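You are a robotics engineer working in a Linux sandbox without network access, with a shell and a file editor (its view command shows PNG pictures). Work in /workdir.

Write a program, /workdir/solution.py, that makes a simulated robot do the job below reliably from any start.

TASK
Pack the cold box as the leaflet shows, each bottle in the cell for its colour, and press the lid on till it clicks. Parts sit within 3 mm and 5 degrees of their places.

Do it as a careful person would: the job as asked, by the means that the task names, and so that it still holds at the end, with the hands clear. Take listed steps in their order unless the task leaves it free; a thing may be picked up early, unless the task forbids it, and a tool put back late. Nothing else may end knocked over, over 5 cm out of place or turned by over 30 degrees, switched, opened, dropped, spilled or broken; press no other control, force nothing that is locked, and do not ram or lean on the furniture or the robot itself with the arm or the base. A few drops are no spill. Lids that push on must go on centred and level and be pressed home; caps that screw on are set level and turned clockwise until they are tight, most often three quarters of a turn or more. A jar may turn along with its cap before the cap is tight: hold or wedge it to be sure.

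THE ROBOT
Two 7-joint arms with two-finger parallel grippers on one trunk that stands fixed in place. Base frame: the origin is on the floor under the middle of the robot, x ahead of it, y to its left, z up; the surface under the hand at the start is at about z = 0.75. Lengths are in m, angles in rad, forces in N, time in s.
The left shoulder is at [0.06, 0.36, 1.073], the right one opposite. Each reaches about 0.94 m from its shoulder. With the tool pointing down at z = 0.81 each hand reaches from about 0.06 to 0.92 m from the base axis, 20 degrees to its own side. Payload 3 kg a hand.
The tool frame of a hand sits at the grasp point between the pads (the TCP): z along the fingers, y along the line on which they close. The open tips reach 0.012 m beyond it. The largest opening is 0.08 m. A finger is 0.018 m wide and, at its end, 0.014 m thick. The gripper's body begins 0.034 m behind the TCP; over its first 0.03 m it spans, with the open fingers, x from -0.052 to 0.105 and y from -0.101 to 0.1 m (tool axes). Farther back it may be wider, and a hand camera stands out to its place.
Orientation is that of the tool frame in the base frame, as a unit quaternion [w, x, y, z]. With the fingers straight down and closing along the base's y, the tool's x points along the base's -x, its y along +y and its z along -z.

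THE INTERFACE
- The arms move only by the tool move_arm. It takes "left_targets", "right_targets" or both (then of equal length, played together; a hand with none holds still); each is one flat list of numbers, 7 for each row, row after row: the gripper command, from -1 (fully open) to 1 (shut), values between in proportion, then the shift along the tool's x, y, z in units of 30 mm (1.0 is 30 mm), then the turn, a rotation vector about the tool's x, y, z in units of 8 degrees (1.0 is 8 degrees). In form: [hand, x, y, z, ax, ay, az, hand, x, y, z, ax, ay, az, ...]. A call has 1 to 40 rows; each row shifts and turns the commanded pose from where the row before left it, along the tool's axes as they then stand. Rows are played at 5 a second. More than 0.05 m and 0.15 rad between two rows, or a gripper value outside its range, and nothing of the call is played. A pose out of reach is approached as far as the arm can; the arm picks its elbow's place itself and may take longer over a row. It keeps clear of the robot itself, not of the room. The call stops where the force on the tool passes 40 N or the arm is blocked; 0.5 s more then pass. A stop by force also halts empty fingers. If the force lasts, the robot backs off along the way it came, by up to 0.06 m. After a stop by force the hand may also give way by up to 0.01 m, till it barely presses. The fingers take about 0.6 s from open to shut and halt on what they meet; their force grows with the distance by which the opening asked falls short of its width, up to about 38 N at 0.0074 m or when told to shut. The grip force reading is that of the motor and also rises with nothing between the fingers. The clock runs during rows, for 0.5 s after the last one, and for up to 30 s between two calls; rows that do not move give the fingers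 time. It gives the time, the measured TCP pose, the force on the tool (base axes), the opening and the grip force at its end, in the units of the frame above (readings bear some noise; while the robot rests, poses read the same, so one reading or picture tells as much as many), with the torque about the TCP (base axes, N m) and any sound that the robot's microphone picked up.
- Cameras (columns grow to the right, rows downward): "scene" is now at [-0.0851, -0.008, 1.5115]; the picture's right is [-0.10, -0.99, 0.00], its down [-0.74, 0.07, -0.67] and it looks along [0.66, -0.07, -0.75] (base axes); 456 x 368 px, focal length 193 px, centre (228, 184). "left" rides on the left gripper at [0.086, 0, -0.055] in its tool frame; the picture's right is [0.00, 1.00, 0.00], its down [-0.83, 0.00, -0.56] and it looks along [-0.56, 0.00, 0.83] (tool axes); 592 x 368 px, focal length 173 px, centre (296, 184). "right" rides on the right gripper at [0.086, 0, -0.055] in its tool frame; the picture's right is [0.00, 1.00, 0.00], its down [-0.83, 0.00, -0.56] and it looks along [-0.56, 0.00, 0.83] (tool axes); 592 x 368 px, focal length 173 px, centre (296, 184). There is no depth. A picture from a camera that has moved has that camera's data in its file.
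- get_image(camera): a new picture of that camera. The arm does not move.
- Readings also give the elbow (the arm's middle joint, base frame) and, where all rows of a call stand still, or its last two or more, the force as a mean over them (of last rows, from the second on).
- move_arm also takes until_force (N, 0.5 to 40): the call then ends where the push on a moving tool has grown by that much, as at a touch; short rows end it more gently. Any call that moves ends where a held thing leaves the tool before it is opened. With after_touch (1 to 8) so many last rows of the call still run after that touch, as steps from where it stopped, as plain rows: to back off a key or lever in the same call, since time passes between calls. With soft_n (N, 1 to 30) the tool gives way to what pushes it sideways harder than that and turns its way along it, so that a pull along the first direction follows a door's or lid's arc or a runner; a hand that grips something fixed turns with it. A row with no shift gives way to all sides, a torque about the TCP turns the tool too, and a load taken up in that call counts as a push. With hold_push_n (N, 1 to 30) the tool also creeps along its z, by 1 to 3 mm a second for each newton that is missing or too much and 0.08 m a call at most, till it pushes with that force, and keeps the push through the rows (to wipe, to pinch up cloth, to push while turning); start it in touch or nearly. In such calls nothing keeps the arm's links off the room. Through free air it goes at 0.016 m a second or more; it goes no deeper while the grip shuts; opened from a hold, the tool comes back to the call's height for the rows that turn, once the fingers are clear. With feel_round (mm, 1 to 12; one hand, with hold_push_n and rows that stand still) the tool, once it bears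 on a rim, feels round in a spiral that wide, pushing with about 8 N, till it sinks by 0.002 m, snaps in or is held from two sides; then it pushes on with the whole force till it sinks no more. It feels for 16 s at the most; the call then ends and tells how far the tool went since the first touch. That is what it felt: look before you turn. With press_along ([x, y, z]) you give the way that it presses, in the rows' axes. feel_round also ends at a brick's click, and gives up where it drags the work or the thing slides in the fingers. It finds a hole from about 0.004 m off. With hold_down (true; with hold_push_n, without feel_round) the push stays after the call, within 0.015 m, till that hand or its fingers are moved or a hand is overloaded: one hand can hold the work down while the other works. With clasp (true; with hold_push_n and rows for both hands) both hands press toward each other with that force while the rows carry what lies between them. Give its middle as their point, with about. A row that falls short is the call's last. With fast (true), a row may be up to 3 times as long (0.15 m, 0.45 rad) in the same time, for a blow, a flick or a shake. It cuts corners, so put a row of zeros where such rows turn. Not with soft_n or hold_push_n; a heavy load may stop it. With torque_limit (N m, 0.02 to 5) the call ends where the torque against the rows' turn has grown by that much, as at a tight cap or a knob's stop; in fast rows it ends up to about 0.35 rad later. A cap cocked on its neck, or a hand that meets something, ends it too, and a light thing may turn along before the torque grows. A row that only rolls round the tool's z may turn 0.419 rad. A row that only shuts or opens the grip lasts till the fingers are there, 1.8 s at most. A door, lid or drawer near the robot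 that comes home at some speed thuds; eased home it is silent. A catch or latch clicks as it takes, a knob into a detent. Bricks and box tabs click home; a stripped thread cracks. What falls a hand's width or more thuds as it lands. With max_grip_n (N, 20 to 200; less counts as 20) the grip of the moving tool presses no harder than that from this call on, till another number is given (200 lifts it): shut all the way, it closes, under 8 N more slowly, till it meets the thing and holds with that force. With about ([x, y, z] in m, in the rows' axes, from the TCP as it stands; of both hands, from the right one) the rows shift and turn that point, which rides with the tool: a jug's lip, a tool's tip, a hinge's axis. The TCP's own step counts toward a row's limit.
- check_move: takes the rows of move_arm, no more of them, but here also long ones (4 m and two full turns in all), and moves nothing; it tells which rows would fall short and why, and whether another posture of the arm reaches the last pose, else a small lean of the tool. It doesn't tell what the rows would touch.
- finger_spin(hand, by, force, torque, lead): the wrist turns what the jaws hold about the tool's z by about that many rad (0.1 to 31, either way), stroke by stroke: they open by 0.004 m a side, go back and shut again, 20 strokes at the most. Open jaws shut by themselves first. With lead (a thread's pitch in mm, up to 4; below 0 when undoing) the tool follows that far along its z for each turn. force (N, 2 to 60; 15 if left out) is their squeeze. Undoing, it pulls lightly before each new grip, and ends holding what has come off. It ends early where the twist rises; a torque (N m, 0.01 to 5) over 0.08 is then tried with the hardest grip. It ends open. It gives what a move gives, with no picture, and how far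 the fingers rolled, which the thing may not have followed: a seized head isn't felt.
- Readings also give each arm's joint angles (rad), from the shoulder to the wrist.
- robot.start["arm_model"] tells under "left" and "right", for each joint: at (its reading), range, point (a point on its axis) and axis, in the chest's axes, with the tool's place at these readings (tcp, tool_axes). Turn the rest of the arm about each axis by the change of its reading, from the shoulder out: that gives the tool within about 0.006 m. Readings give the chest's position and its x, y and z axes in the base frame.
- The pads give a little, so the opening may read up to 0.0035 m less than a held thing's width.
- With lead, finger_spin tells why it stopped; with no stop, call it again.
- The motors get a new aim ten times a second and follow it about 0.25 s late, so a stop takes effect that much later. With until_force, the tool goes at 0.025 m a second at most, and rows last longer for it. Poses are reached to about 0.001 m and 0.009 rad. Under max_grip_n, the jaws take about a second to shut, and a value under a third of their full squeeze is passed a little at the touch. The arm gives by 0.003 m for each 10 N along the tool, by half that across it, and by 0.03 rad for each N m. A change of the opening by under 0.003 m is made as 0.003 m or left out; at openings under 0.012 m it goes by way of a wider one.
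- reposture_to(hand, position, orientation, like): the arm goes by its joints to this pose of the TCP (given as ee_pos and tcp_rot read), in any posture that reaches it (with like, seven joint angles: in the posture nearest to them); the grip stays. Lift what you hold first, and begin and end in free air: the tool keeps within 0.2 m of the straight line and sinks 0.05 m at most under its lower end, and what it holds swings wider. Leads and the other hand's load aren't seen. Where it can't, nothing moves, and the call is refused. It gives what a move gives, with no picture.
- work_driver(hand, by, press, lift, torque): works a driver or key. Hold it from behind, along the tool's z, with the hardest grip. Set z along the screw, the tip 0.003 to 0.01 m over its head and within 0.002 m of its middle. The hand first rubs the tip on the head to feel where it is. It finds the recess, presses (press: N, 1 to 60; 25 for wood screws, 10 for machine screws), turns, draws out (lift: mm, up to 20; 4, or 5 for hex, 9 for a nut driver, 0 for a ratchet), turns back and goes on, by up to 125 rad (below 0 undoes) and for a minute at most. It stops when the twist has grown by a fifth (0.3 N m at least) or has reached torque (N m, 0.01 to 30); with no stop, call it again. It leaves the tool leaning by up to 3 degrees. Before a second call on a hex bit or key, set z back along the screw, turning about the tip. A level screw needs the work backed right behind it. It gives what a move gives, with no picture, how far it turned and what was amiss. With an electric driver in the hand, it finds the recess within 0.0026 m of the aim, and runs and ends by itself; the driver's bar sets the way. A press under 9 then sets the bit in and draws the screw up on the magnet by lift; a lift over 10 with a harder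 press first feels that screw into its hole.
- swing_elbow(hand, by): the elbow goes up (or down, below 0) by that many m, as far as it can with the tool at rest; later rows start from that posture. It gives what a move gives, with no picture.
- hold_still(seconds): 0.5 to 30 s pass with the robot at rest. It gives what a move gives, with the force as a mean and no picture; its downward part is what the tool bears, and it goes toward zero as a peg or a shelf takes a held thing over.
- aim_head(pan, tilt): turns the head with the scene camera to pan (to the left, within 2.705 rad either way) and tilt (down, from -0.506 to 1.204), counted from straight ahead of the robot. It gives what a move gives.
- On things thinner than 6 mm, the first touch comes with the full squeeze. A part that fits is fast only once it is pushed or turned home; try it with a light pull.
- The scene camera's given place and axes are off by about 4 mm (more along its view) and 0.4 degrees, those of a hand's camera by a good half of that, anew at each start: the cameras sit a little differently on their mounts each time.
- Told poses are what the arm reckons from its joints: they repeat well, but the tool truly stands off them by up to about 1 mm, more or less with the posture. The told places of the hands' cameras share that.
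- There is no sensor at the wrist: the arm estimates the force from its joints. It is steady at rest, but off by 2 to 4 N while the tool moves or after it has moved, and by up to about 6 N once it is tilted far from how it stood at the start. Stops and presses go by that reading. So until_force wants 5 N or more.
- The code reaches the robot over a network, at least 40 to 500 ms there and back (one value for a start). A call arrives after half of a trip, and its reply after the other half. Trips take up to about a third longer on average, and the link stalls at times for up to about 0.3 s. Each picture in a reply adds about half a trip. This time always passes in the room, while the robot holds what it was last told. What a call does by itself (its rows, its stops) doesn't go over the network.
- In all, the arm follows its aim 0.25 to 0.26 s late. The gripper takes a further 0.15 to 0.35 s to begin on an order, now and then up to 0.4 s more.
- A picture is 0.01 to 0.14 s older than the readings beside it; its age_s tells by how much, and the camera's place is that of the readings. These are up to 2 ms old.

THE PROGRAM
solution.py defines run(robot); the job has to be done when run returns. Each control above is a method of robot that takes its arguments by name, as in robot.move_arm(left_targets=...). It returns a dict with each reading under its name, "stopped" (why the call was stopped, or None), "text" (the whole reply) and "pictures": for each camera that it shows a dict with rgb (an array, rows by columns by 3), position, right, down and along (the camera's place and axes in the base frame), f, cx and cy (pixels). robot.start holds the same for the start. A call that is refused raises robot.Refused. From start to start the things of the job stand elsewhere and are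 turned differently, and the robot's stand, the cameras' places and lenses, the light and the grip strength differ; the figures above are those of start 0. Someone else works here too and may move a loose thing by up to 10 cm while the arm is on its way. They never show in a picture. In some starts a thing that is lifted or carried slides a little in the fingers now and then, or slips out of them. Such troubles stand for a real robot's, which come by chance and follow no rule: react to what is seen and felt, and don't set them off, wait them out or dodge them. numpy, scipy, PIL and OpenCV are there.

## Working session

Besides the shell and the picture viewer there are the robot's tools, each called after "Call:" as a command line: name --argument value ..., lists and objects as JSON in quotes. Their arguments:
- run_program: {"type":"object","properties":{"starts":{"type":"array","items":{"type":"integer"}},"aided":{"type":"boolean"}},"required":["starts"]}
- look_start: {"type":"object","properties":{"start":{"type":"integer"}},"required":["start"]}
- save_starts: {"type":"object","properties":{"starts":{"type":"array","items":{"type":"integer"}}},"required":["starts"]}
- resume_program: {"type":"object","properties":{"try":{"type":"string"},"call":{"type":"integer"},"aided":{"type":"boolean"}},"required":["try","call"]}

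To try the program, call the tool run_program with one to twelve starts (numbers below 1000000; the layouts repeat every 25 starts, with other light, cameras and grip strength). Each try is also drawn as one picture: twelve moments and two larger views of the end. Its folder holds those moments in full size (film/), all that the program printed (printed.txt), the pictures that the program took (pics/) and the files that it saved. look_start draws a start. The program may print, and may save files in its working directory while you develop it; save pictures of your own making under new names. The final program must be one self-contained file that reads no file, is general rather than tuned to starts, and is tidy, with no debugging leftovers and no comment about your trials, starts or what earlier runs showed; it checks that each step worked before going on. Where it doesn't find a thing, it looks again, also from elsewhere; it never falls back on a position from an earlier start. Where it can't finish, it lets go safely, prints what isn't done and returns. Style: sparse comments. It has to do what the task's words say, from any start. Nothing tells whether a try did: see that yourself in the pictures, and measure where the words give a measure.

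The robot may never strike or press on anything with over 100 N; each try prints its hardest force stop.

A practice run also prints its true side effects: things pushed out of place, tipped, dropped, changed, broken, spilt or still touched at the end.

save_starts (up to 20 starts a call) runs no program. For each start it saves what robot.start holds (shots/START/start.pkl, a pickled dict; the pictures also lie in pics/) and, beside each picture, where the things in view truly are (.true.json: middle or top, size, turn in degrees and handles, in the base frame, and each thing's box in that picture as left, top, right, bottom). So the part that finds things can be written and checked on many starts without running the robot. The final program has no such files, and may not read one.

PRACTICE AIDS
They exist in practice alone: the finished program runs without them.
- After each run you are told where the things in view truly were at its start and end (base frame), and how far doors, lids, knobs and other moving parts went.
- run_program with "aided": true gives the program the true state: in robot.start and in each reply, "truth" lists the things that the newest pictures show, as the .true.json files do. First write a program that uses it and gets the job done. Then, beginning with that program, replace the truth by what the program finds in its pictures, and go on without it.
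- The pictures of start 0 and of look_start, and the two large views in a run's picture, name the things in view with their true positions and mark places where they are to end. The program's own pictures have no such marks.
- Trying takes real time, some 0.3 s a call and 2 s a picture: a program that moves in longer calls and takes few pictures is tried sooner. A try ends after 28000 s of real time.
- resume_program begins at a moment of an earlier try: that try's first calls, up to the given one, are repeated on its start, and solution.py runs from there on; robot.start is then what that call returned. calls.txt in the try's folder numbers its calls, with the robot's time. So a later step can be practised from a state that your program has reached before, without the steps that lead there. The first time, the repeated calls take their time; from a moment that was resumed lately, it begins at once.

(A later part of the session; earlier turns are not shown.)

Call:
run_program --starts '[223,224,225,226,227,228,229,230,231,232,233,243]'

```text
start 223: the program ran to its end; ended at 533 s after 292 calls; force stops 0; side effects: none; picture: runs/077_start223/film.png
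truly, at the start (base frame, m): long divider middle [0.421, 0.53, 0.787], turned -90.0 degrees; short divider middle [0.365, 0.595, 0.787], turned -90.0 degrees; short divider middle [0.365, 0.465, 0.787], turned -90.0 degrees; ice pack middle [0.398, 0.265, 0.802], turned -90.0 degrees; ice pack middle [0.398, 0.185, 0.802], turned -90.0 degrees; pink yoghurt bottle middle [0.586, 0.225, 0.805], turned -90.0 degrees; yellow yoghurt bottle middle [0.508, 0.15, 0.805], turned -90.0 degrees; green yoghurt bottle middle [0.498, 0.255, 0.805], turned 3.0 degrees; yellow yoghurt bottle middle [0.586, 0.3, 0.805], turned -90.0 degrees; green yoghurt bottle middle [0.613, 0.04, 0.796], turned -51.0 degrees; pink yoghurt bottle middle [0.425, 0.131, 0.805], turned -126.0 degrees; temperature logger middle [0.408, 0.355, 0.803], turned -90.0 degrees; cold box lid middle [0.543, 0.841, 0.795], turned 82.0 degrees; packing board middle [0.483, 0.5, 0.767], turned -90.0 degrees; cold box middle [0.545, 0.5, 0.801], turned -90.0 degrees; cold box leaflet middle [0.78, 0.152, 0.883], turned -90.0 degrees
truly, at the end (base frame, m): cold box lid middle [0.546, 0.501, 0.869], turned 90.0 degrees; cold box middle [0.546, 0.501, 0.801], turned -90.0 degrees; packing board middle [0.483, 0.5, 0.767], turned -90.0 degrees
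The box is packed and shut.

start 224: the program ran to its end; ended at 625 s after 305 calls; force stops 0; side effects: none; picture: runs/077_start224/film.png
truly, at the start (base frame, m): long divider middle [0.672, 0.077, 0.787], turned -135.0 degrees; short divider middle [0.679, 0.163, 0.787], turned -135.0 degrees; short divider middle [0.587, 0.071, 0.787], turned -135.0 degrees; ice pack middle [0.469, -0.094, 0.802], turned -135.0 degrees; ice pack middle [0.412, -0.151, 0.802], turned -135.0 degrees; pink yoghurt bottle middle [0.574, -0.255, 0.805], turned -135.0 degrees; yellow yoghurt bottle middle [0.438, -0.257, 0.805], turned -11.0 degrees; green yoghurt bottle middle [0.583, -0.125, 0.805], turned -40.0 degrees; yellow yoghurt bottle middle [0.627, -0.202, 0.805], turned -135.0 degrees; green yoghurt bottle middle [0.417, -0.353, 0.771], turned 134.0 degrees; pink yoghurt bottle middle [0.339, -0.175, 0.805], turned -127.0 degrees; temperature logger middle [0.54, -0.037, 0.803], turned -135.0 degrees; cold box lid middle [0.91, 0.21, 0.795], turned 135.0 degrees; cold box leaflet middle [0.651, -0.442, 0.883], turned -136.0 degrees; packing board middle [0.695, 0.012, 0.767], turned -135.0 degrees
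truly, at the end (base frame, m): cold box lid middle [0.74, -0.031, 0.869], turned -135.0 degrees; cold box leaflet middle [0.651, -0.442, 0.883], turned -136.0 degrees
The box is packed and shut.

start 225: the program ran to its end; ended at 744 s after 342 calls; force stops 0; side effects: none; picture: runs/077_start225/film.png
truly, at the start (base frame, m): long divider middle [0.672, 0.148, 0.787], turned -135.0 degrees; short divider middle [0.679, 0.233, 0.787], turned -135.0 degrees; short divider middle [0.587, 0.141, 0.787], turned -135.0 degrees; ice pack middle [0.469, -0.023, 0.802], turned -135.0 degrees; ice pack middle [0.412, -0.08, 0.802], turned -135.0 degrees; pink yoghurt bottle middle [0.531, -0.285, 0.805], turned 46.0 degrees; yellow yoghurt bottle middle [0.392, -0.272, 0.771], turned -47.0 degrees; green yoghurt bottle middle [0.621, -0.109, 0.805], turned -3.0 degrees; yellow yoghurt bottle middle [0.62, -0.27, 0.796], turned -132.0 degrees; green yoghurt bottle middle [0.417, -0.336, 0.796], turned 30.0 degrees; pink yoghurt bottle middle [0.518, -0.129, 0.805], turned -135.0 degrees; temperature logger middle [0.54, 0.033, 0.803], turned -135.0 degrees; cold box lid middle [0.953, 0.33, 0.795], turned 4.0 degrees; cold box leaflet middle [0.659, -0.373, 0.883], turned -135.0 degrees; packing board middle [0.695, 0.083, 0.767], turned -135.0 degrees; cold box middle [0.739, 0.039, 0.801], turned -135.0 degrees
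truly, at the end (base frame, m): cold box lid middle [0.739, 0.038, 0.869], turned 45.0 degrees; cold box leaflet middle [0.659, -0.373, 0.883], turned -135.0 degrees
The box is packed and shut.

start 226: the program ran to its end; ended at 621 s after 284 calls; force stops 0; side effects: none; picture: runs/077_start226/film.png
truly, at the start (base frame, m): long divider middle [0.421, 0.48, 0.787], turned -90.0 degrees; short divider middle [0.365, 0.545, 0.787], turned -90.0 degrees; short divider middle [0.365, 0.415, 0.787], turned -90.0 degrees; ice pack middle [0.398, 0.215, 0.802], turned -90.0 degrees; ice pack middle [0.398, 0.135, 0.802], turned -90.0 degrees; pink yoghurt bottle middle [0.603, 0.009, 0.796], turned -171.0 degrees; yellow yoghurt bottle middle [0.569, 0.172, 0.805], turned 2.0 degrees; green yoghurt bottle middle [0.493, 0.198, 0.805], turned -84.0 degrees; yellow yoghurt bottle middle [0.586, 0.25, 0.805], turned -90.0 degrees; green yoghurt bottle middle [0.586, 0.1, 0.805], turned -90.0 degrees; pink yoghurt bottle middle [0.419, 0.062, 0.805], turned 99.0 degrees; temperature logger middle [0.408, 0.305, 0.803], turned -90.0 degrees; cold box lid middle [0.468, 0.782, 0.795], turned 94.0 degrees; packing board middle [0.483, 0.45, 0.767], turned -90.0 degrees; cold box middle [0.545, 0.45, 0.801], turned -90.0 degrees; cold box leaflet middle [0.78, 0.102, 0.883], turned -90.0 degrees
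truly, at the end (base frame, m): cold box lid middle [0.545, 0.45, 0.869], turned 90.0 degrees; cold box middle [0.545, 0.45, 0.801], turned -90.0 degrees; packing board middle [0.483, 0.45, 0.767], turned -90.0 degrees
The box is packed and shut.

start 227: the program ran to its end; ended at 670 s after 315 calls; force stops 0; side effects: none; picture: runs/077_start227/film.png
truly, at the start (base frame, m): long divider middle [0.743, 0.148, 0.787], turned -135.0 degrees; short divider middle [0.75, 0.233, 0.787], turned -135.0 degrees; short divider middle [0.658, 0.141, 0.787], turned -135.0 degrees; ice pack middle [0.54, -0.023, 0.802], turned -135.0 degrees; ice pack middle [0.483, -0.08, 0.802], turned -135.0 degrees; pink yoghurt bottle middle [0.667, -0.202, 0.805], turned 78.0 degrees; yellow yoghurt bottle middle [0.585, -0.136, 0.805], turned -133.0 degrees; green yoghurt bottle middle [0.408, -0.087, 0.805], turned 170.0 degrees; yellow yoghurt bottle middle [0.734, -0.148, 0.805], turned 36.0 degrees; green yoghurt bottle middle [0.599, -0.274, 0.805], turned -135.0 degrees; pink yoghurt bottle middle [0.624, -0.059, 0.805], turned 39.0 degrees; temperature logger middle [0.61, 0.033, 0.803], turned -135.0 degrees; cold box lid middle [0.964, 0.318, 0.795], turned -95.0 degrees; packing board middle [0.766, 0.083, 0.767], turned -135.0 degrees; cold box leaflet middle [0.736, -0.375, 0.883], turned -135.0 degrees; cold box middle [0.81, 0.039, 0.801], turned -135.0 degrees
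truly, at the end (base frame, m): cold box lid middle [0.81, 0.038, 0.869], turned -135.0 degrees
The box is packed and shut.

start 228: the program ran to its end; ended at 640 s after 303 calls; force stops 0; side effects: none; picture: runs/077_start228/film.png
truly, at the start (base frame, m): long divider middle [0.672, 0.148, 0.787], turned -135.0 degrees; short divider middle [0.679, 0.233, 0.787], turned -135.0 degrees; short divider middle [0.587, 0.141, 0.787], turned -135.0 degrees; ice pack middle [0.469, -0.023, 0.802], turned -135.0 degrees; ice pack middle [0.412, -0.08, 0.802], turned -135.0 degrees; pink yoghurt bottle middle [0.638, -0.248, 0.795], turned -43.0 degrees; yellow yoghurt bottle middle [0.408, -0.178, 0.805], turned -59.0 degrees; green yoghurt bottle middle [0.571, -0.076, 0.805], turned -135.0 degrees; yellow yoghurt bottle middle [0.636, -0.142, 0.805], turned -9.0 degrees; green yoghurt bottle middle [0.432, -0.332, 0.796], turned 59.0 degrees; pink yoghurt bottle middle [0.348, -0.116, 0.805], turned -117.0 degrees; temperature logger middle [0.54, 0.033, 0.803], turned -135.0 degrees; cold box lid middle [0.937, 0.337, 0.795], turned 32.0 degrees; cold box leaflet middle [0.659, -0.373, 0.883], turned -135.0 degrees; packing board middle [0.695, 0.083, 0.767], turned -135.0 degrees; cold box middle [0.739, 0.039, 0.801], turned -135.0 degrees
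truly, at the end (base frame, m): cold box lid middle [0.74, 0.039, 0.869], turned 45.0 degrees; cold box leaflet middle [0.659, -0.373, 0.883], turned -135.0 degrees
The box is packed and shut.

start 229: the program ran to its end; ended at 779 s after 325 calls; force stops 0; side effects: none; picture: runs/077_start229/film.png
truly, at the start (base frame, m): long divider middle [0.371, 0.53, 0.787], turned -90.0 degrees; short divider middle [0.315, 0.595, 0.787], turned -90.0 degrees; short divider middle [0.315, 0.465, 0.787], turned -90.0 degrees; ice pack middle [0.348, 0.265, 0.802], turned -90.0 degrees; ice pack middle [0.348, 0.185, 0.802], turned -90.0 degrees; pink yoghurt bottle middle [0.569, 0.236, 0.805], turned 55.0 degrees; yellow yoghurt bottle middle [0.455, 0.043, 0.771], turned 178.0 degrees; green yoghurt bottle middle [0.397, 0.047, 0.771], turned 2.0 degrees; yellow yoghurt bottle middle [0.536, 0.3, 0.805], turned -90.0 degrees; green yoghurt bottle middle [0.544, 0.041, 0.771], turned -1.0 degrees; pink yoghurt bottle middle [0.289, 0.125, 0.805], turned 95.0 degrees; temperature logger middle [0.358, 0.355, 0.803], turned -90.0 degrees; cold box lid middle [0.447, 0.816, 0.795], turned 171.0 degrees; cold box middle [0.495, 0.5, 0.801], turned -90.0 degrees; packing board middle [0.433, 0.5, 0.767], turned -90.0 degrees; cold box leaflet middle [0.73, 0.152, 0.883], turned -90.0 degrees
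truly, at the end (base frame, m): cold box lid middle [0.496, 0.5, 0.869], turned -90.0 degrees; cold box middle [0.496, 0.5, 0.801], turned -90.0 degrees; packing board middle [0.433, 0.5, 0.767], turned -90.0 degrees; woven sack middle [0.792, 0.605, 1.122]
The box is packed and shut.

start 230: the program ran to its end; ended at 735 s after 326 calls; force stops 0; side effects: none; picture: runs/077_start230/film.png
truly, at the start (base frame, m): long divider middle [0.672, 0.219, 0.787], turned -135.0 degrees; short divider middle [0.679, 0.304, 0.787], turned -135.0 degrees; short divider middle [0.587, 0.212, 0.787], turned -135.0 degrees; ice pack middle [0.469, 0.047, 0.802], turned -135.0 degrees; ice pack middle [0.412, -0.009, 0.802], turned -135.0 degrees; pink yoghurt bottle middle [0.573, -0.114, 0.805], turned -135.0 degrees; yellow yoghurt bottle middle [0.449, -0.148, 0.805], turned -171.0 degrees; green yoghurt bottle middle [0.491, 0.151, 0.805], turned 46.0 degrees; yellow yoghurt bottle middle [0.668, -0.153, 0.796], turned -128.0 degrees; green yoghurt bottle middle [0.495, -0.243, 0.796], turned -128.0 degrees; pink yoghurt bottle middle [0.518, -0.059, 0.805], turned -135.0 degrees; temperature logger middle [0.539, 0.104, 0.803], turned -135.0 degrees; cold box lid middle [0.96, 0.338, 0.795], turned -123.0 degrees; cold box leaflet middle [0.659, -0.303, 0.883], turned -135.0 degrees; packing board middle [0.695, 0.154, 0.767], turned -135.0 degrees; cold box middle [0.739, 0.11, 0.801], turned -135.0 degrees
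truly, at the end (base frame, m): cold box lid middle [0.74, 0.11, 0.869], turned 45.0 degrees
The box is packed and shut.

start 231: the program ran to its end; ended at 680 s after 342 calls; force stops 0; side effects: none; picture: runs/077_start231/film.png
truly, at the start (base frame, m): long divider middle [0.708, 0.042, 0.787], turned -135.0 degrees; short divider middle [0.714, 0.127, 0.787], turned -135.0 degrees; short divider middle [0.622, 0.035, 0.787], turned -135.0 degrees; ice pack middle [0.504, -0.129, 0.802], turned -135.0 degrees; ice pack middle [0.448, -0.186, 0.802], turned -135.0 degrees; pink yoghurt bottle middle [0.609, -0.291, 0.805], turned -135.0 degrees; yellow yoghurt bottle middle [0.457, -0.286, 0.805], turned 127.0 degrees; green yoghurt bottle middle [0.614, -0.16, 0.805], turned 169.0 degrees; yellow yoghurt bottle middle [0.662, -0.237, 0.805], turned -135.0 degrees; green yoghurt bottle middle [0.707, -0.337, 0.793], turned -133.0 degrees; pink yoghurt bottle middle [0.559, -0.244, 0.805], turned -17.0 degrees; temperature logger middle [0.575, -0.073, 0.803], turned -135.0 degrees; cold box lid middle [0.921, 0.168, 0.795], turned -45.0 degrees; cold box leaflet middle [0.702, -0.494, 0.883], turned -135.0 degrees; cold box middle [0.774, -0.067, 0.801], turned -135.0 degrees; packing board middle [0.73, -0.023, 0.767], turned -135.0 degrees
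truly, at the end (base frame, m): cold box lid middle [0.775, -0.067, 0.869], turned -135.0 degrees; cold box leaflet middle [0.702, -0.494, 0.883], turned -135.0 degrees
The box is packed and shut.

start 232: the program ran to its end; ended at 576 s after 288 calls; force stops 0; side effects: none; picture: runs/077_start232/film.png
truly, at the start (base frame, m): long divider middle [0.672, 0.077, 0.787], turned -135.0 degrees; short divider middle [0.679, 0.163, 0.787], turned -135.0 degrees; short divider middle [0.587, 0.071, 0.787], turned -135.0 degrees; ice pack middle [0.469, -0.094, 0.802], turned -135.0 degrees; ice pack middle [0.412, -0.151, 0.802], turned -135.0 degrees; pink yoghurt bottle middle [0.612, -0.278, 0.805], turned 122.0 degrees; yellow yoghurt bottle middle [0.587, -0.014, 0.805], turned 33.0 degrees; green yoghurt bottle middle [0.568, -0.122, 0.805], turned -29.0 degrees; yellow yoghurt bottle middle [0.46, -0.436, 0.796], turned -153.0 degrees; green yoghurt bottle middle [0.546, -0.317, 0.805], turned -102.0 degrees; pink yoghurt bottle middle [0.482, -0.012, 0.805], turned 46.0 degrees; temperature logger middle [0.54, -0.037, 0.803], turned -135.0 degrees; cold box lid middle [0.931, 0.252, 0.795], turned -20.0 degrees; cold box leaflet middle [0.67, -0.46, 0.883], turned -136.0 degrees; cold box middle [0.739, -0.032, 0.801], turned -135.0 degrees; packing board middle [0.695, 0.012, 0.767], turned -135.0 degrees
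truly, at the end (base frame, m): cold box lid middle [0.74, -0.032, 0.869], turned 45.0 degrees; cold box leaflet middle [0.67, -0.46, 0.883], turned -136.0 degrees
The box is packed and shut.

start 233: the program ran to its end; ended at 702 s after 323 calls; force stops 0; side effects: none; picture: runs/077_start233/film.png
truly, at the start (base frame, m): long divider middle [0.672, 0.148, 0.787], turned -135.0 degrees; short divider middle [0.679, 0.233, 0.787], turned -135.0 degrees; short divider middle [0.587, 0.141, 0.787], turned -135.0 degrees; ice pack middle [0.469, -0.023, 0.802], turned -135.0 degrees; ice pack middle [0.412, -0.08, 0.802], turned -135.0 degrees; pink yoghurt bottle middle [0.524, -0.261, 0.805], turned 16.0 degrees; yellow yoghurt bottle middle [0.369, -0.252, 0.771], turned -46.0 degrees; green yoghurt bottle middle [0.495, -0.123, 0.805], turned 65.0 degrees; yellow yoghurt bottle middle [0.686, -0.197, 0.794], turned -31.0 degrees; green yoghurt bottle middle [0.46, -0.306, 0.796], turned -145.0 degrees; pink yoghurt bottle middle [0.552, -0.19, 0.805], turned 151.0 degrees; temperature logger middle [0.54, 0.033, 0.803], turned -135.0 degrees; cold box lid middle [0.904, 0.325, 0.795], turned 4.0 degrees; cold box leaflet middle [0.659, -0.374, 0.883], turned -135.0 degrees; packing board middle [0.695, 0.083, 0.767], turned -135.0 degrees; cold box middle [0.739, 0.039, 0.801], turned -135.0 degrees
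truly, at the end (base frame, m): cold box lid middle [0.739, 0.038, 0.869], turned 45.0 degrees; cold box leaflet middle [0.659, -0.374, 0.883], turned -135.0 degrees
The box is packed and shut.

start 243: the program ran to its end; ended at 762 s after 377 calls; force stops 0; side effects: none; picture: runs/077_start243/film.png
truly, at the start (base frame, m): long divider middle [0.672, 0.077, 0.787], turned -135.0 degrees; short divider middle [0.679, 0.163, 0.787], turned -135.0 degrees; short divider middle [0.587, 0.071, 0.787], turned -135.0 degrees; ice pack middle [0.469, -0.094, 0.802], turned -135.0 degrees; ice pack middle [0.412, -0.151, 0.802], turned -135.0 degrees; pink yoghurt bottle middle [0.617, -0.241, 0.805], turned -47.0 degrees; yellow yoghurt bottle middle [0.373, -0.326, 0.771], turned 131.0 degrees; green yoghurt bottle middle [0.337, -0.163, 0.805], turned 110.0 degrees; yellow yoghurt bottle middle [0.652, -0.191, 0.805], turned -39.0 degrees; green yoghurt bottle middle [0.566, -0.314, 0.805], turned 111.0 degrees; pink yoghurt bottle middle [0.518, -0.2, 0.805], turned -135.0 degrees; temperature logger middle [0.54, -0.037, 0.803], turned -135.0 degrees; cold box lid middle [0.947, 0.267, 0.795], turned 147.0 degrees; cold box leaflet middle [0.659, -0.444, 0.883], turned -135.0 degrees; cold box middle [0.739, -0.032, 0.801], turned -135.0 degrees; packing board middle [0.695, 0.012, 0.767], turned -135.0 degrees
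truly, at the end (base frame, m): cold box lid middle [0.74, -0.032, 0.869], turned -135.0 degrees; cold box leaflet middle [0.659, -0.444, 0.883], turned -135.0 degrees
Trying again: the right hand did not get through (stopped in row 22 (right hand): the held thing left the tool; the commanded pose is now the measured one).
Trying again: the yellow bottle did not come up.
The box is packed and shut.
```

```bash
cd /workdir/dev; cat meas2.py; cat chk.py; python meas2.py '077_*'; cp ../v/a.png ../v/m077.png
```

```text
"""offsets of the packed parts, from the last pictures of the open box (final builds)"""
from lab import *
import lab
lab.VERB=False
CELLS=[(-1,1,'pink'),(0,1,'yellow'),(1,1,'green'),(-1,-1,'yellow'),(0,-1,'green'),(1,-1,'pink')]
tiles=[]
for d in sorted(sum([glob.glob('/workdir/runs/'+g) for g in sys.argv[1:]],[])):
    run=d.split('/')[-1]; n=int(run.split('start')[1]); B=true_box(n); cams={}
    P=sorted([(int(j.split('/')[-1].split('_')[0]),j.split('_')[-1][:-5],json.load(open(j))) for j in glob.glob(d+'/pics/*.json') if 'scene' not in j and 'true' not in j and '/000_' not in j],key=lambda p:p[0])
    base=[Thing('board',B),Thing('backdrop',B)]
    for side in('left','right'):
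        ks=[k for k,s,_ in P if s==side][:3]
        if len(ks)==3: calibrate(Thing('box',B),[load_pic(run,k,cams) for k in ks],base)
    def parts(B): return [Thing(k,B@c) for k,c in STEPS]+[Thing('bottle',B@flat(c*CELL_X,r*CELL_Y,FLOOR),col) for c,r,col in CELLS]
    good=[]
    for k,s,p in P[-22:]:
        e=np.array(p['position']); to=carry(B,(0,0,.06))-e
        if np.linalg.norm(to)>.36 or unit(to)@p['along']<.7: continue
        v=load_pic(run,k,cams,0.04); v.usable*=load_pic(run,k,cams,0.062).usable; T=parts(B)
        sh=[View.sample(v.colours(pale=.88)[t.colour],v.project(carry(t.at,[(0,0,.092),(.008,0,.092),(-.008,0,.092),(0,.008,.092),(0,-.008,.092)]))).mean() for t in T[6:]]
        held=min(np.linalg.norm(carry(inv(T[-1].at),v.tool[:3,3])-(0,0,z)) for z in np.arange(.08,.19,.005))<.012 and View.sample(v.colours(pale=.88)['pink'],v.project(carry(v.tool,[(0,0,0),(0,0,.005)]))).mean()<0
        if sh[-1]>.6 and np.sum(np.array(sh)>.5)>=4: good.append((k,v))
    if not good: print(n,'no picture'); continue
    good=good[-1:]; out=[]; V=[]
    for k,v in good:
        f=Fit(SHAPES['box'],B,(.0015,.0015,.001,.003,.003,.005),[v],base+parts(B),jitter=0)
        v.told=B@inv(f.at)@v.eye@inv(v.camera.mount); V.append(v)
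    T=parts(B); box=Thing('box',B); res=[]
    for t in T[3:]:
        o=[x for x in T if x is not t]+[box]+base
        f=Fit(t.shape,t.at,(.003,.003,.002,.02,.02,0 if isinstance(t.shape,Round) else .03),V,o,jitter=0.0002)
        res.append((np.linalg.norm(f.moved[:3])*1e3,np.degrees(np.linalg.norm(f.moved[3:])),f.match,f.count))
    res=np.array(res)
    print(n,[k for k,_ in good],'mm',res[:,0].round(1),'deg max %.1f'%res[:,1].max(),'match min %.2f n min %d'%(res[:,2].min(),res[:,3].min()),flush=True)
    v=V[-1]; px=v.project(carry(B,SHAPES['box'].hull)); px=np.vstack([px,v.project(carry(B,[(0,.05,.12)]))]); lo=np.clip(px.min(0)-6,0,v.size).astype(int); hi=np.clip(px.max(0)+6,0,v.size).astype(int)
    im=np.clip(v.rgb[lo[1]:hi[1],lo[0]:hi[0]][::-1,::-1,::-1],0,255).astype(np.uint8); s=min(330/im.shape[1],200/im.shape[0]); im=cv2.resize(im,None,fx=s,fy=s,interpolation=cv2.INTER_CUBIC)
    Q=np.zeros((202,332,3),np.uint8); Q[:im.shape[0],:im.shape[1]]=im; cv2.putText(Q,str(n),(3,16),0,.6,(0,0,255),2); tiles.append(Q)
while len(tiles)%4: tiles.append(tiles[0]*0)
cv2.imwrite('/workdir/v/a.png',np.vstack([np.hstack(tiles[i:i+4]) for i in range(0,len(tiles),4)]))
"""check sheet: leaflet steps beside the packed box (rectified, box frame)"""
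from lab import *
rows=[]
for d in sorted(glob.glob('/workdir/runs/'+sys.argv[1]), key=lambda s:(s.split('_start')[0],int(s.split('start')[1]))):
    n=int(d.split('start')[1]); B=true_box(n); T=truth(n)
    lf=[x for x in T if 'leaflet' in x['name']]
    P=[]
    for j in sorted(glob.glob(d+'/pics/*.json'), key=lambda s:int(s.split('/')[-1].split('_')[0])):
        if 'scene' in j or 'true' in j: continue
        p=json.load(open(j)); p['file']=j[:-5]+'.png'; P.append(p)
    def rect(p,pts):
        R=np.c_[p['right'],p['down'],p['along']]; q=(pts-p['position'])@R
        u=(p['cx']+p['f']*q[...,0]/np.maximum(q[...,2],.01)-.5).astype(np.float32); v=(p['cy']+p['f']*q[...,1]/np.maximum(q[...,2],.01)-.5).astype(np.float32)
        return cv2.remap(cv2.imread(p['file']),u,v,cv2.INTER_CUBIC)
    c=np.array(lf[0]['centre']) if lf else carry(B,(.35,.25,.12))
    L=flat(c[0],c[1],.75,yaw_of(B))@SLANT
    p=min(P[2:22],key=lambda p:np.linalg.norm(np.array(p['position'])+.2*np.array(p['along'])-c)+.5*np.linalg.norm(np.array(p['position'])-c))
    x,y=np.meshgrid(np.arange(-.12,.12,.0008),np.arange(.045,-.075,-.0008)); a=rect(p,carry(L,np.stack([x,y,0*x],-1)))
    x,y=np.meshgrid(np.arange(-.15,.15,.001),np.arange(.075,-.075,-.001)); pts=carry(B,np.stack([x,y,0*x+.108],-1))
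    def score(im):
        h=cv2.cvtColor(im,cv2.COLOR_BGR2HSV); s=[h[int(75-r*26)-6:int(75-r*26)+6,int(150+k*51)-6:int(150+k*51)+6,1].mean() for r in(1,-1) for k in(-1,0,1)]
        return min(s)+.1*np.mean(s)
    ims=[rect(p,pts) for p in P[-40:]]; good=[i for i in ims if score(i)>85]; b=good[-1] if good else max(ims,key=score)
    im=np.hstack([a[:150,:300],b[:150,:300]]); cv2.putText(im,str(n),(3,16),0,.6,(0,0,255),2); rows.append(np.pad(im,((0,4),(0,10),(0,0))))
while len(rows)%2: rows.append(rows[0]*0)
cv2.imwrite('/workdir/v/a.png',np.vstack([np.hstack(rows[i:i+2]) for i in range(0,len(rows),2)]))
223 [304] mm [0.5 0.7 0.5 1.5 0.7 0.6 1.3 1.2 0.7] deg max 0.7 match min 0.57 n min 24
224 [318] mm [1.3 0.6 0.3 0.6 0.9 0.4 0.6 1.3 0.6] deg max 0.9 match min 0.72 n min 25
225 [359] mm [1.  1.3 0.3 1.1 0.6 1.  1.9 0.8 1.7] deg max 0.7 match min 0.68 n min 20
226 [298] mm [0.7 0.3 0.4 0.6 0.5 0.6 0.6 0.2 0.8] deg max 0.7 match min 0.71 n min 18
227 no picture
228 [317] mm [1.  0.4 0.5 0.8 0.9 1.4 1.7 0.7 1. ] deg max 0.8 match min 0.65 n min 23
229 [341] mm [0.5 0.4 0.4 0.8 0.7 0.8 0.9 1.4 1.2] deg max 0.8 match min 0.61 n min 17
230 [344] mm [0.9 0.7 0.5 1.6 0.7 0.4 0.8 0.4 0.8] deg max 0.9 match min 0.48 n min 19
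231 [359] mm [0.7 1.2 0.5 0.7 1.4 0.6 0.7 1.7 0.8] deg max 1.0 match min 0.58 n min 18
232 [300] mm [0.3 0.6 0.4 1.1 0.9 0.1 0.7 1.  1.7] deg max 0.9 match min 0.65 n min 20
233 [339] mm [0.8 0.7 0.8 1.  1.4 0.8 1.2 0.4 1.4] deg max 0.9 match min 0.71 n min 19
243 [395] mm [1.3 1.  1.  1.5 1.7 0.5 2.1 0.8 0.4] deg max 1.0 match min 0.69 n min 25
```

View /workdir/v/m077.png

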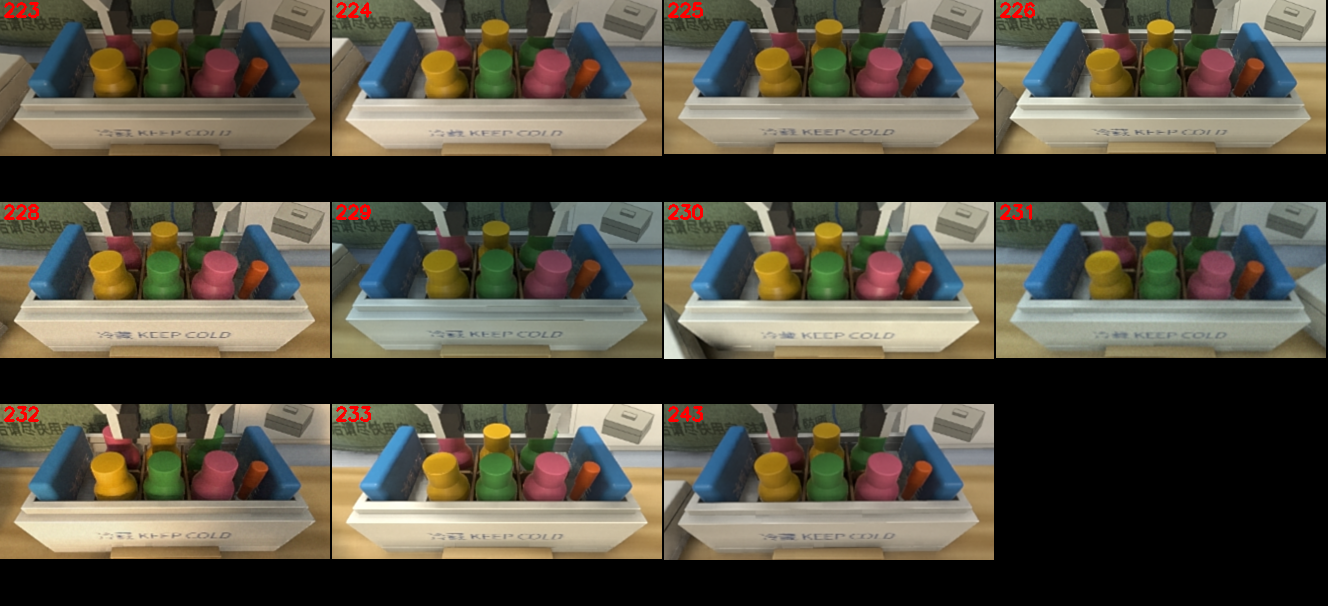

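View /workdir/runs/077_start227/film.png

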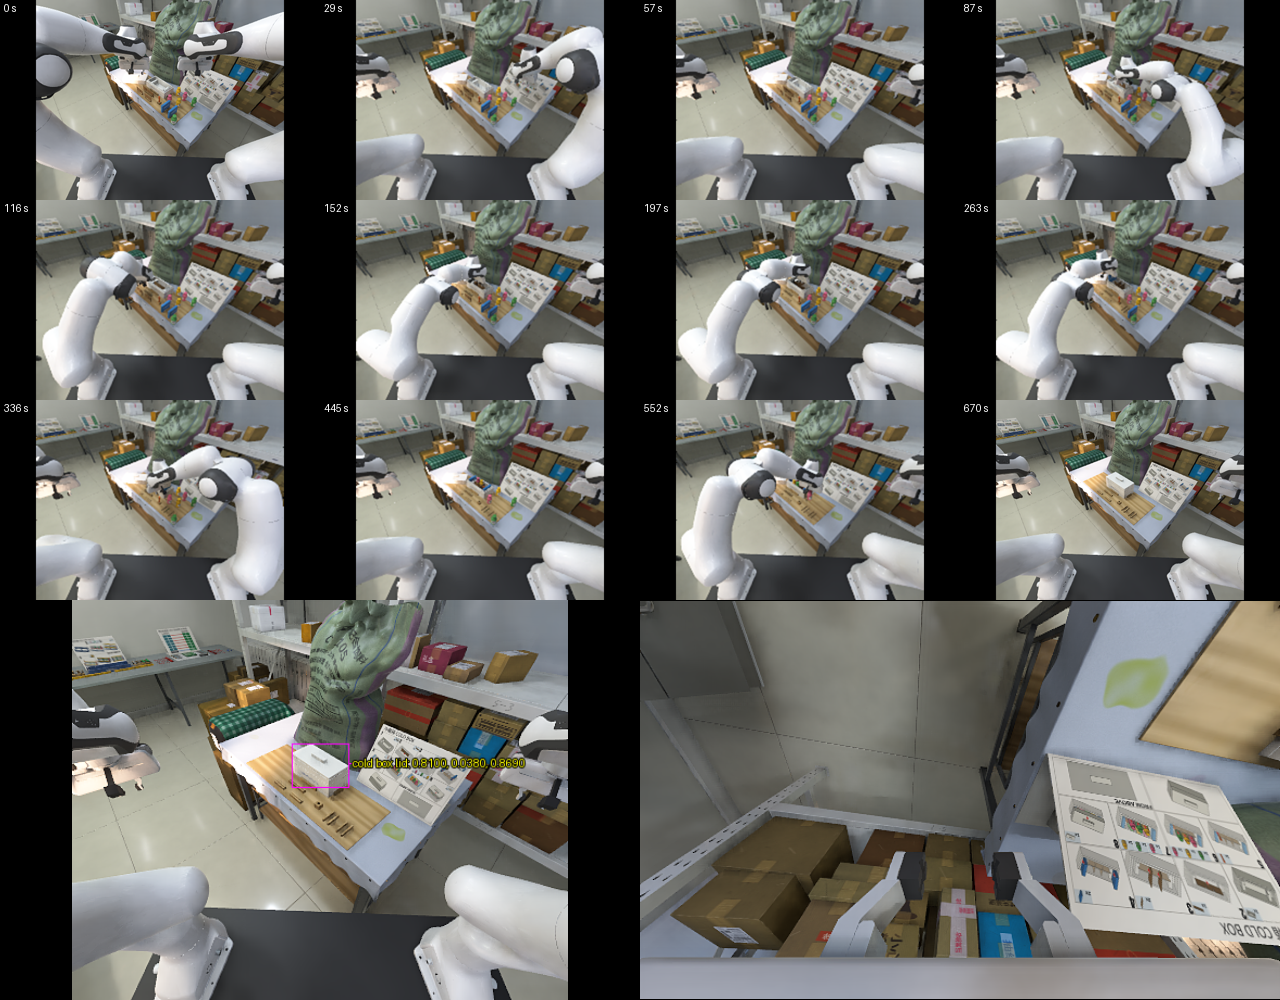

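```bash
cd /workdir/dev; python chk.py '077_*'; cp ../v/a.png ../v/c077.png; ls ../runs/077_start227/pics/*.png | tail -30 | xargs -n1 basename | tr '\n' ' '; sed -e 's/P\[-22:\]/P[-34:]/' -e 's/>\.36 or unit(to)@p\[.along.\]<\.7/>.42 or unit(to)@p["along"]<.55/' meas2.py > meas3.py; python meas3.py '077_start227'; cp ../v/a.png ../v/m227.png; python meas2.py '076_*'; cp ../v/a.png ../v/m076.png
```

```text
252_right.png 254_right.png 260_right.png 261_right.png 268_left.png 275_left.png 277_left.png 282_left.png 283_left.png 285_left.png 292_left.png 294_left.png 299_left.png 300_left.png 302_left.png 309_left.png 311_left.png 316_left.png 317_left.png 319_left.png 326_left.png 328_left.png 330_left.png 332_left.png 335_left.png 343_left.png 345_left.png 353_left.png 357_left.png 359_left.png 227 no picture
211 [364] mm [0.4 0.8 0.5 0.3 1.1 0.7 0.8 1.  0.6] deg max 0.9 match min 0.73 n min 20
212 [397] mm [0.5 1.  0.3 0.1 0.9 1.  0.9 0.7 1.1] deg max 0.9 match min 0.68 n min 17
213 [346] mm [0.5 0.7 0.6 0.4 0.7 0.7 1.5 0.9 1.3] deg max 0.6 match min 0.71 n min 21
214 [423] mm [0.8 0.5 1.2 0.5 1.2 0.7 1.6 0.7 1.5] deg max 0.8 match min 0.75 n min 26
215 [326] mm [0.4 0.4 0.4 0.4 0.5 1.3 0.5 0.6 0.5] deg max 0.6 match min 0.74 n min 22
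216 [427] mm [0.8 0.9 0.8 0.8 0.5 1.2 1.1 1.3 1.4] deg max 1.3 match min 0.59 n min 20
217 [326] mm [0.5 1.1 0.7 0.1 0.6 1.4 0.5 1.1 1.6] deg max 0.7 match min 0.68 n min 20
218 no picture
219 [358] mm [0.7 0.6 0.7 1.2 1.  1.2 0.5 1.  0.6] deg max 0.7 match min 0.61 n min 15
220 [362] mm [1.1 0.5 0.8 0.9 0.8 0.9 0.5 1.4 0.9] deg max 0.6 match min 0.71 n min 17
221 [331] mm [0.6 0.6 0.7 1.  0.4 1.2 1.3 1.1 1.3] deg max 0.7 match min 0.65 n min 15
222 [370] mm [1.  0.8 0.8 0.5 1.4 2.1 0.9 1.2 0.5] deg max 0.9 match min 0.62 n min 25Traceback (most recent call last):
  File "/workdir/dev/meas3.py", line 39, in <module>
    cv2.imwrite('/workdir/v/a.png',np.vstack([np.hstack(tiles[i:i+4]) for i in range(0,len(tiles),4)]))
                                   ~~~~~~~~~^^^^^^^^^^^^^^^^^^^^^^^^^^^^^^^^^^^^^^^^^^^^^^^^^^^^^^^^^^
    return _nx.concatenate(arrs, 0, dtype=dtype, casting=casting)
           ~~~~~~~~~~~~~~~^^^^^^^^^^^^^^^^^^^^^^^^^^^^^^^^^^^^^^^
ValueError: need at least one array to concatenate
```

```bash
cd /workdir/runs/077_start227/pics; python - <<'E'
import cv2,numpy as np
ks=[319,326,328,330,332,335]
ims=[cv2.imread('%d_left.png'%k)[::-1,::-1].copy() for k in ks]
for k,i in zip(ks,ims): cv2.putText(i,str(k),(5,20),0,.7,(0,0,255),2)
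cv2.imwrite('/workdir/v/b.png',np.vstack([np.hstack(ims[i:i+2]) for i in (0,2,4)]))
E
```

```text
(no output)
```

View /workdir/v/c077.png

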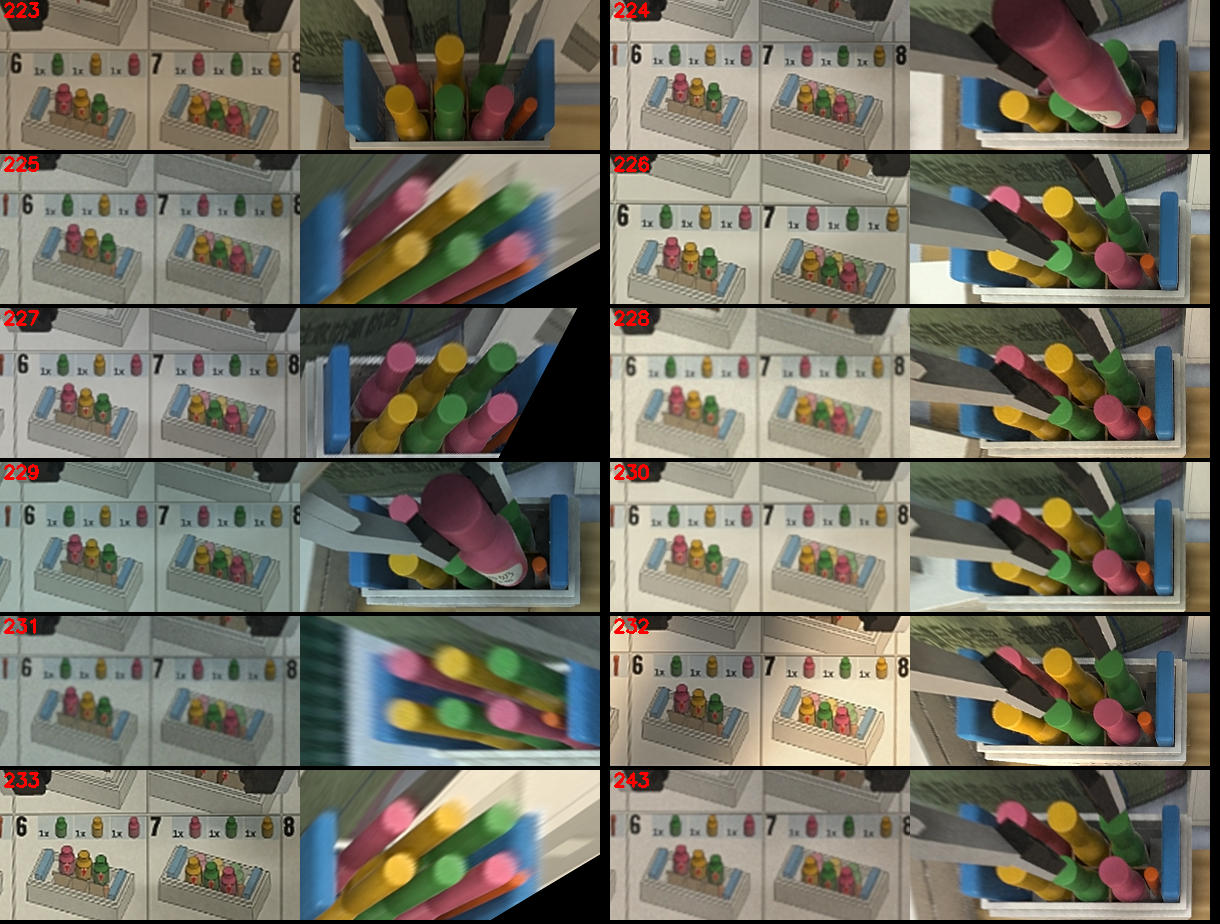

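View /workdir/v/b.png

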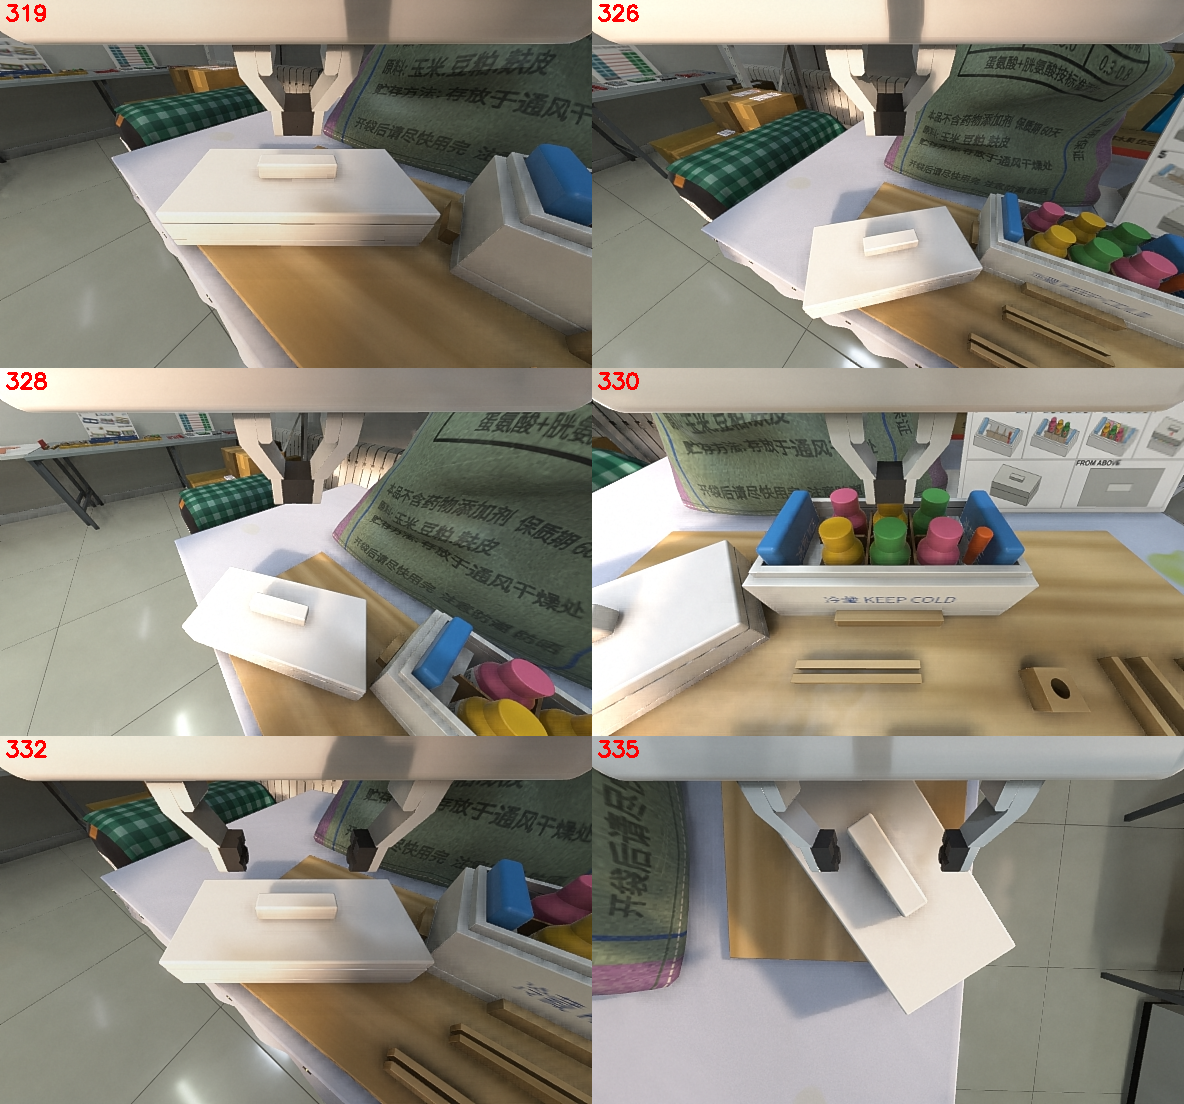

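```bash
cd /workdir/dev; sed -e 's/v=load_pic(run,k,cams,0.04); v.usable\*=load_pic(run,k,cams,0.062).usable;/v=load_pic(run,k,cams,0.0);/' meas2.py > meas3.py; python meas3.py '077_start227'; cat ../runs/077_start243/printed.txt | tail -5
```

```text
227 [330] mm [0.9 0.9 0.4 1.  0.7 0.7 1.7 0.5 1.3] deg max 0.6 match min 0.76 n min 16
Trying again: the right hand did not get through (stopped in row 22 (right hand): the held thing left the tool; the commanded pose is now the measured one).
Trying again: the yellow bottle did not come up.
The box is packed and shut.
```

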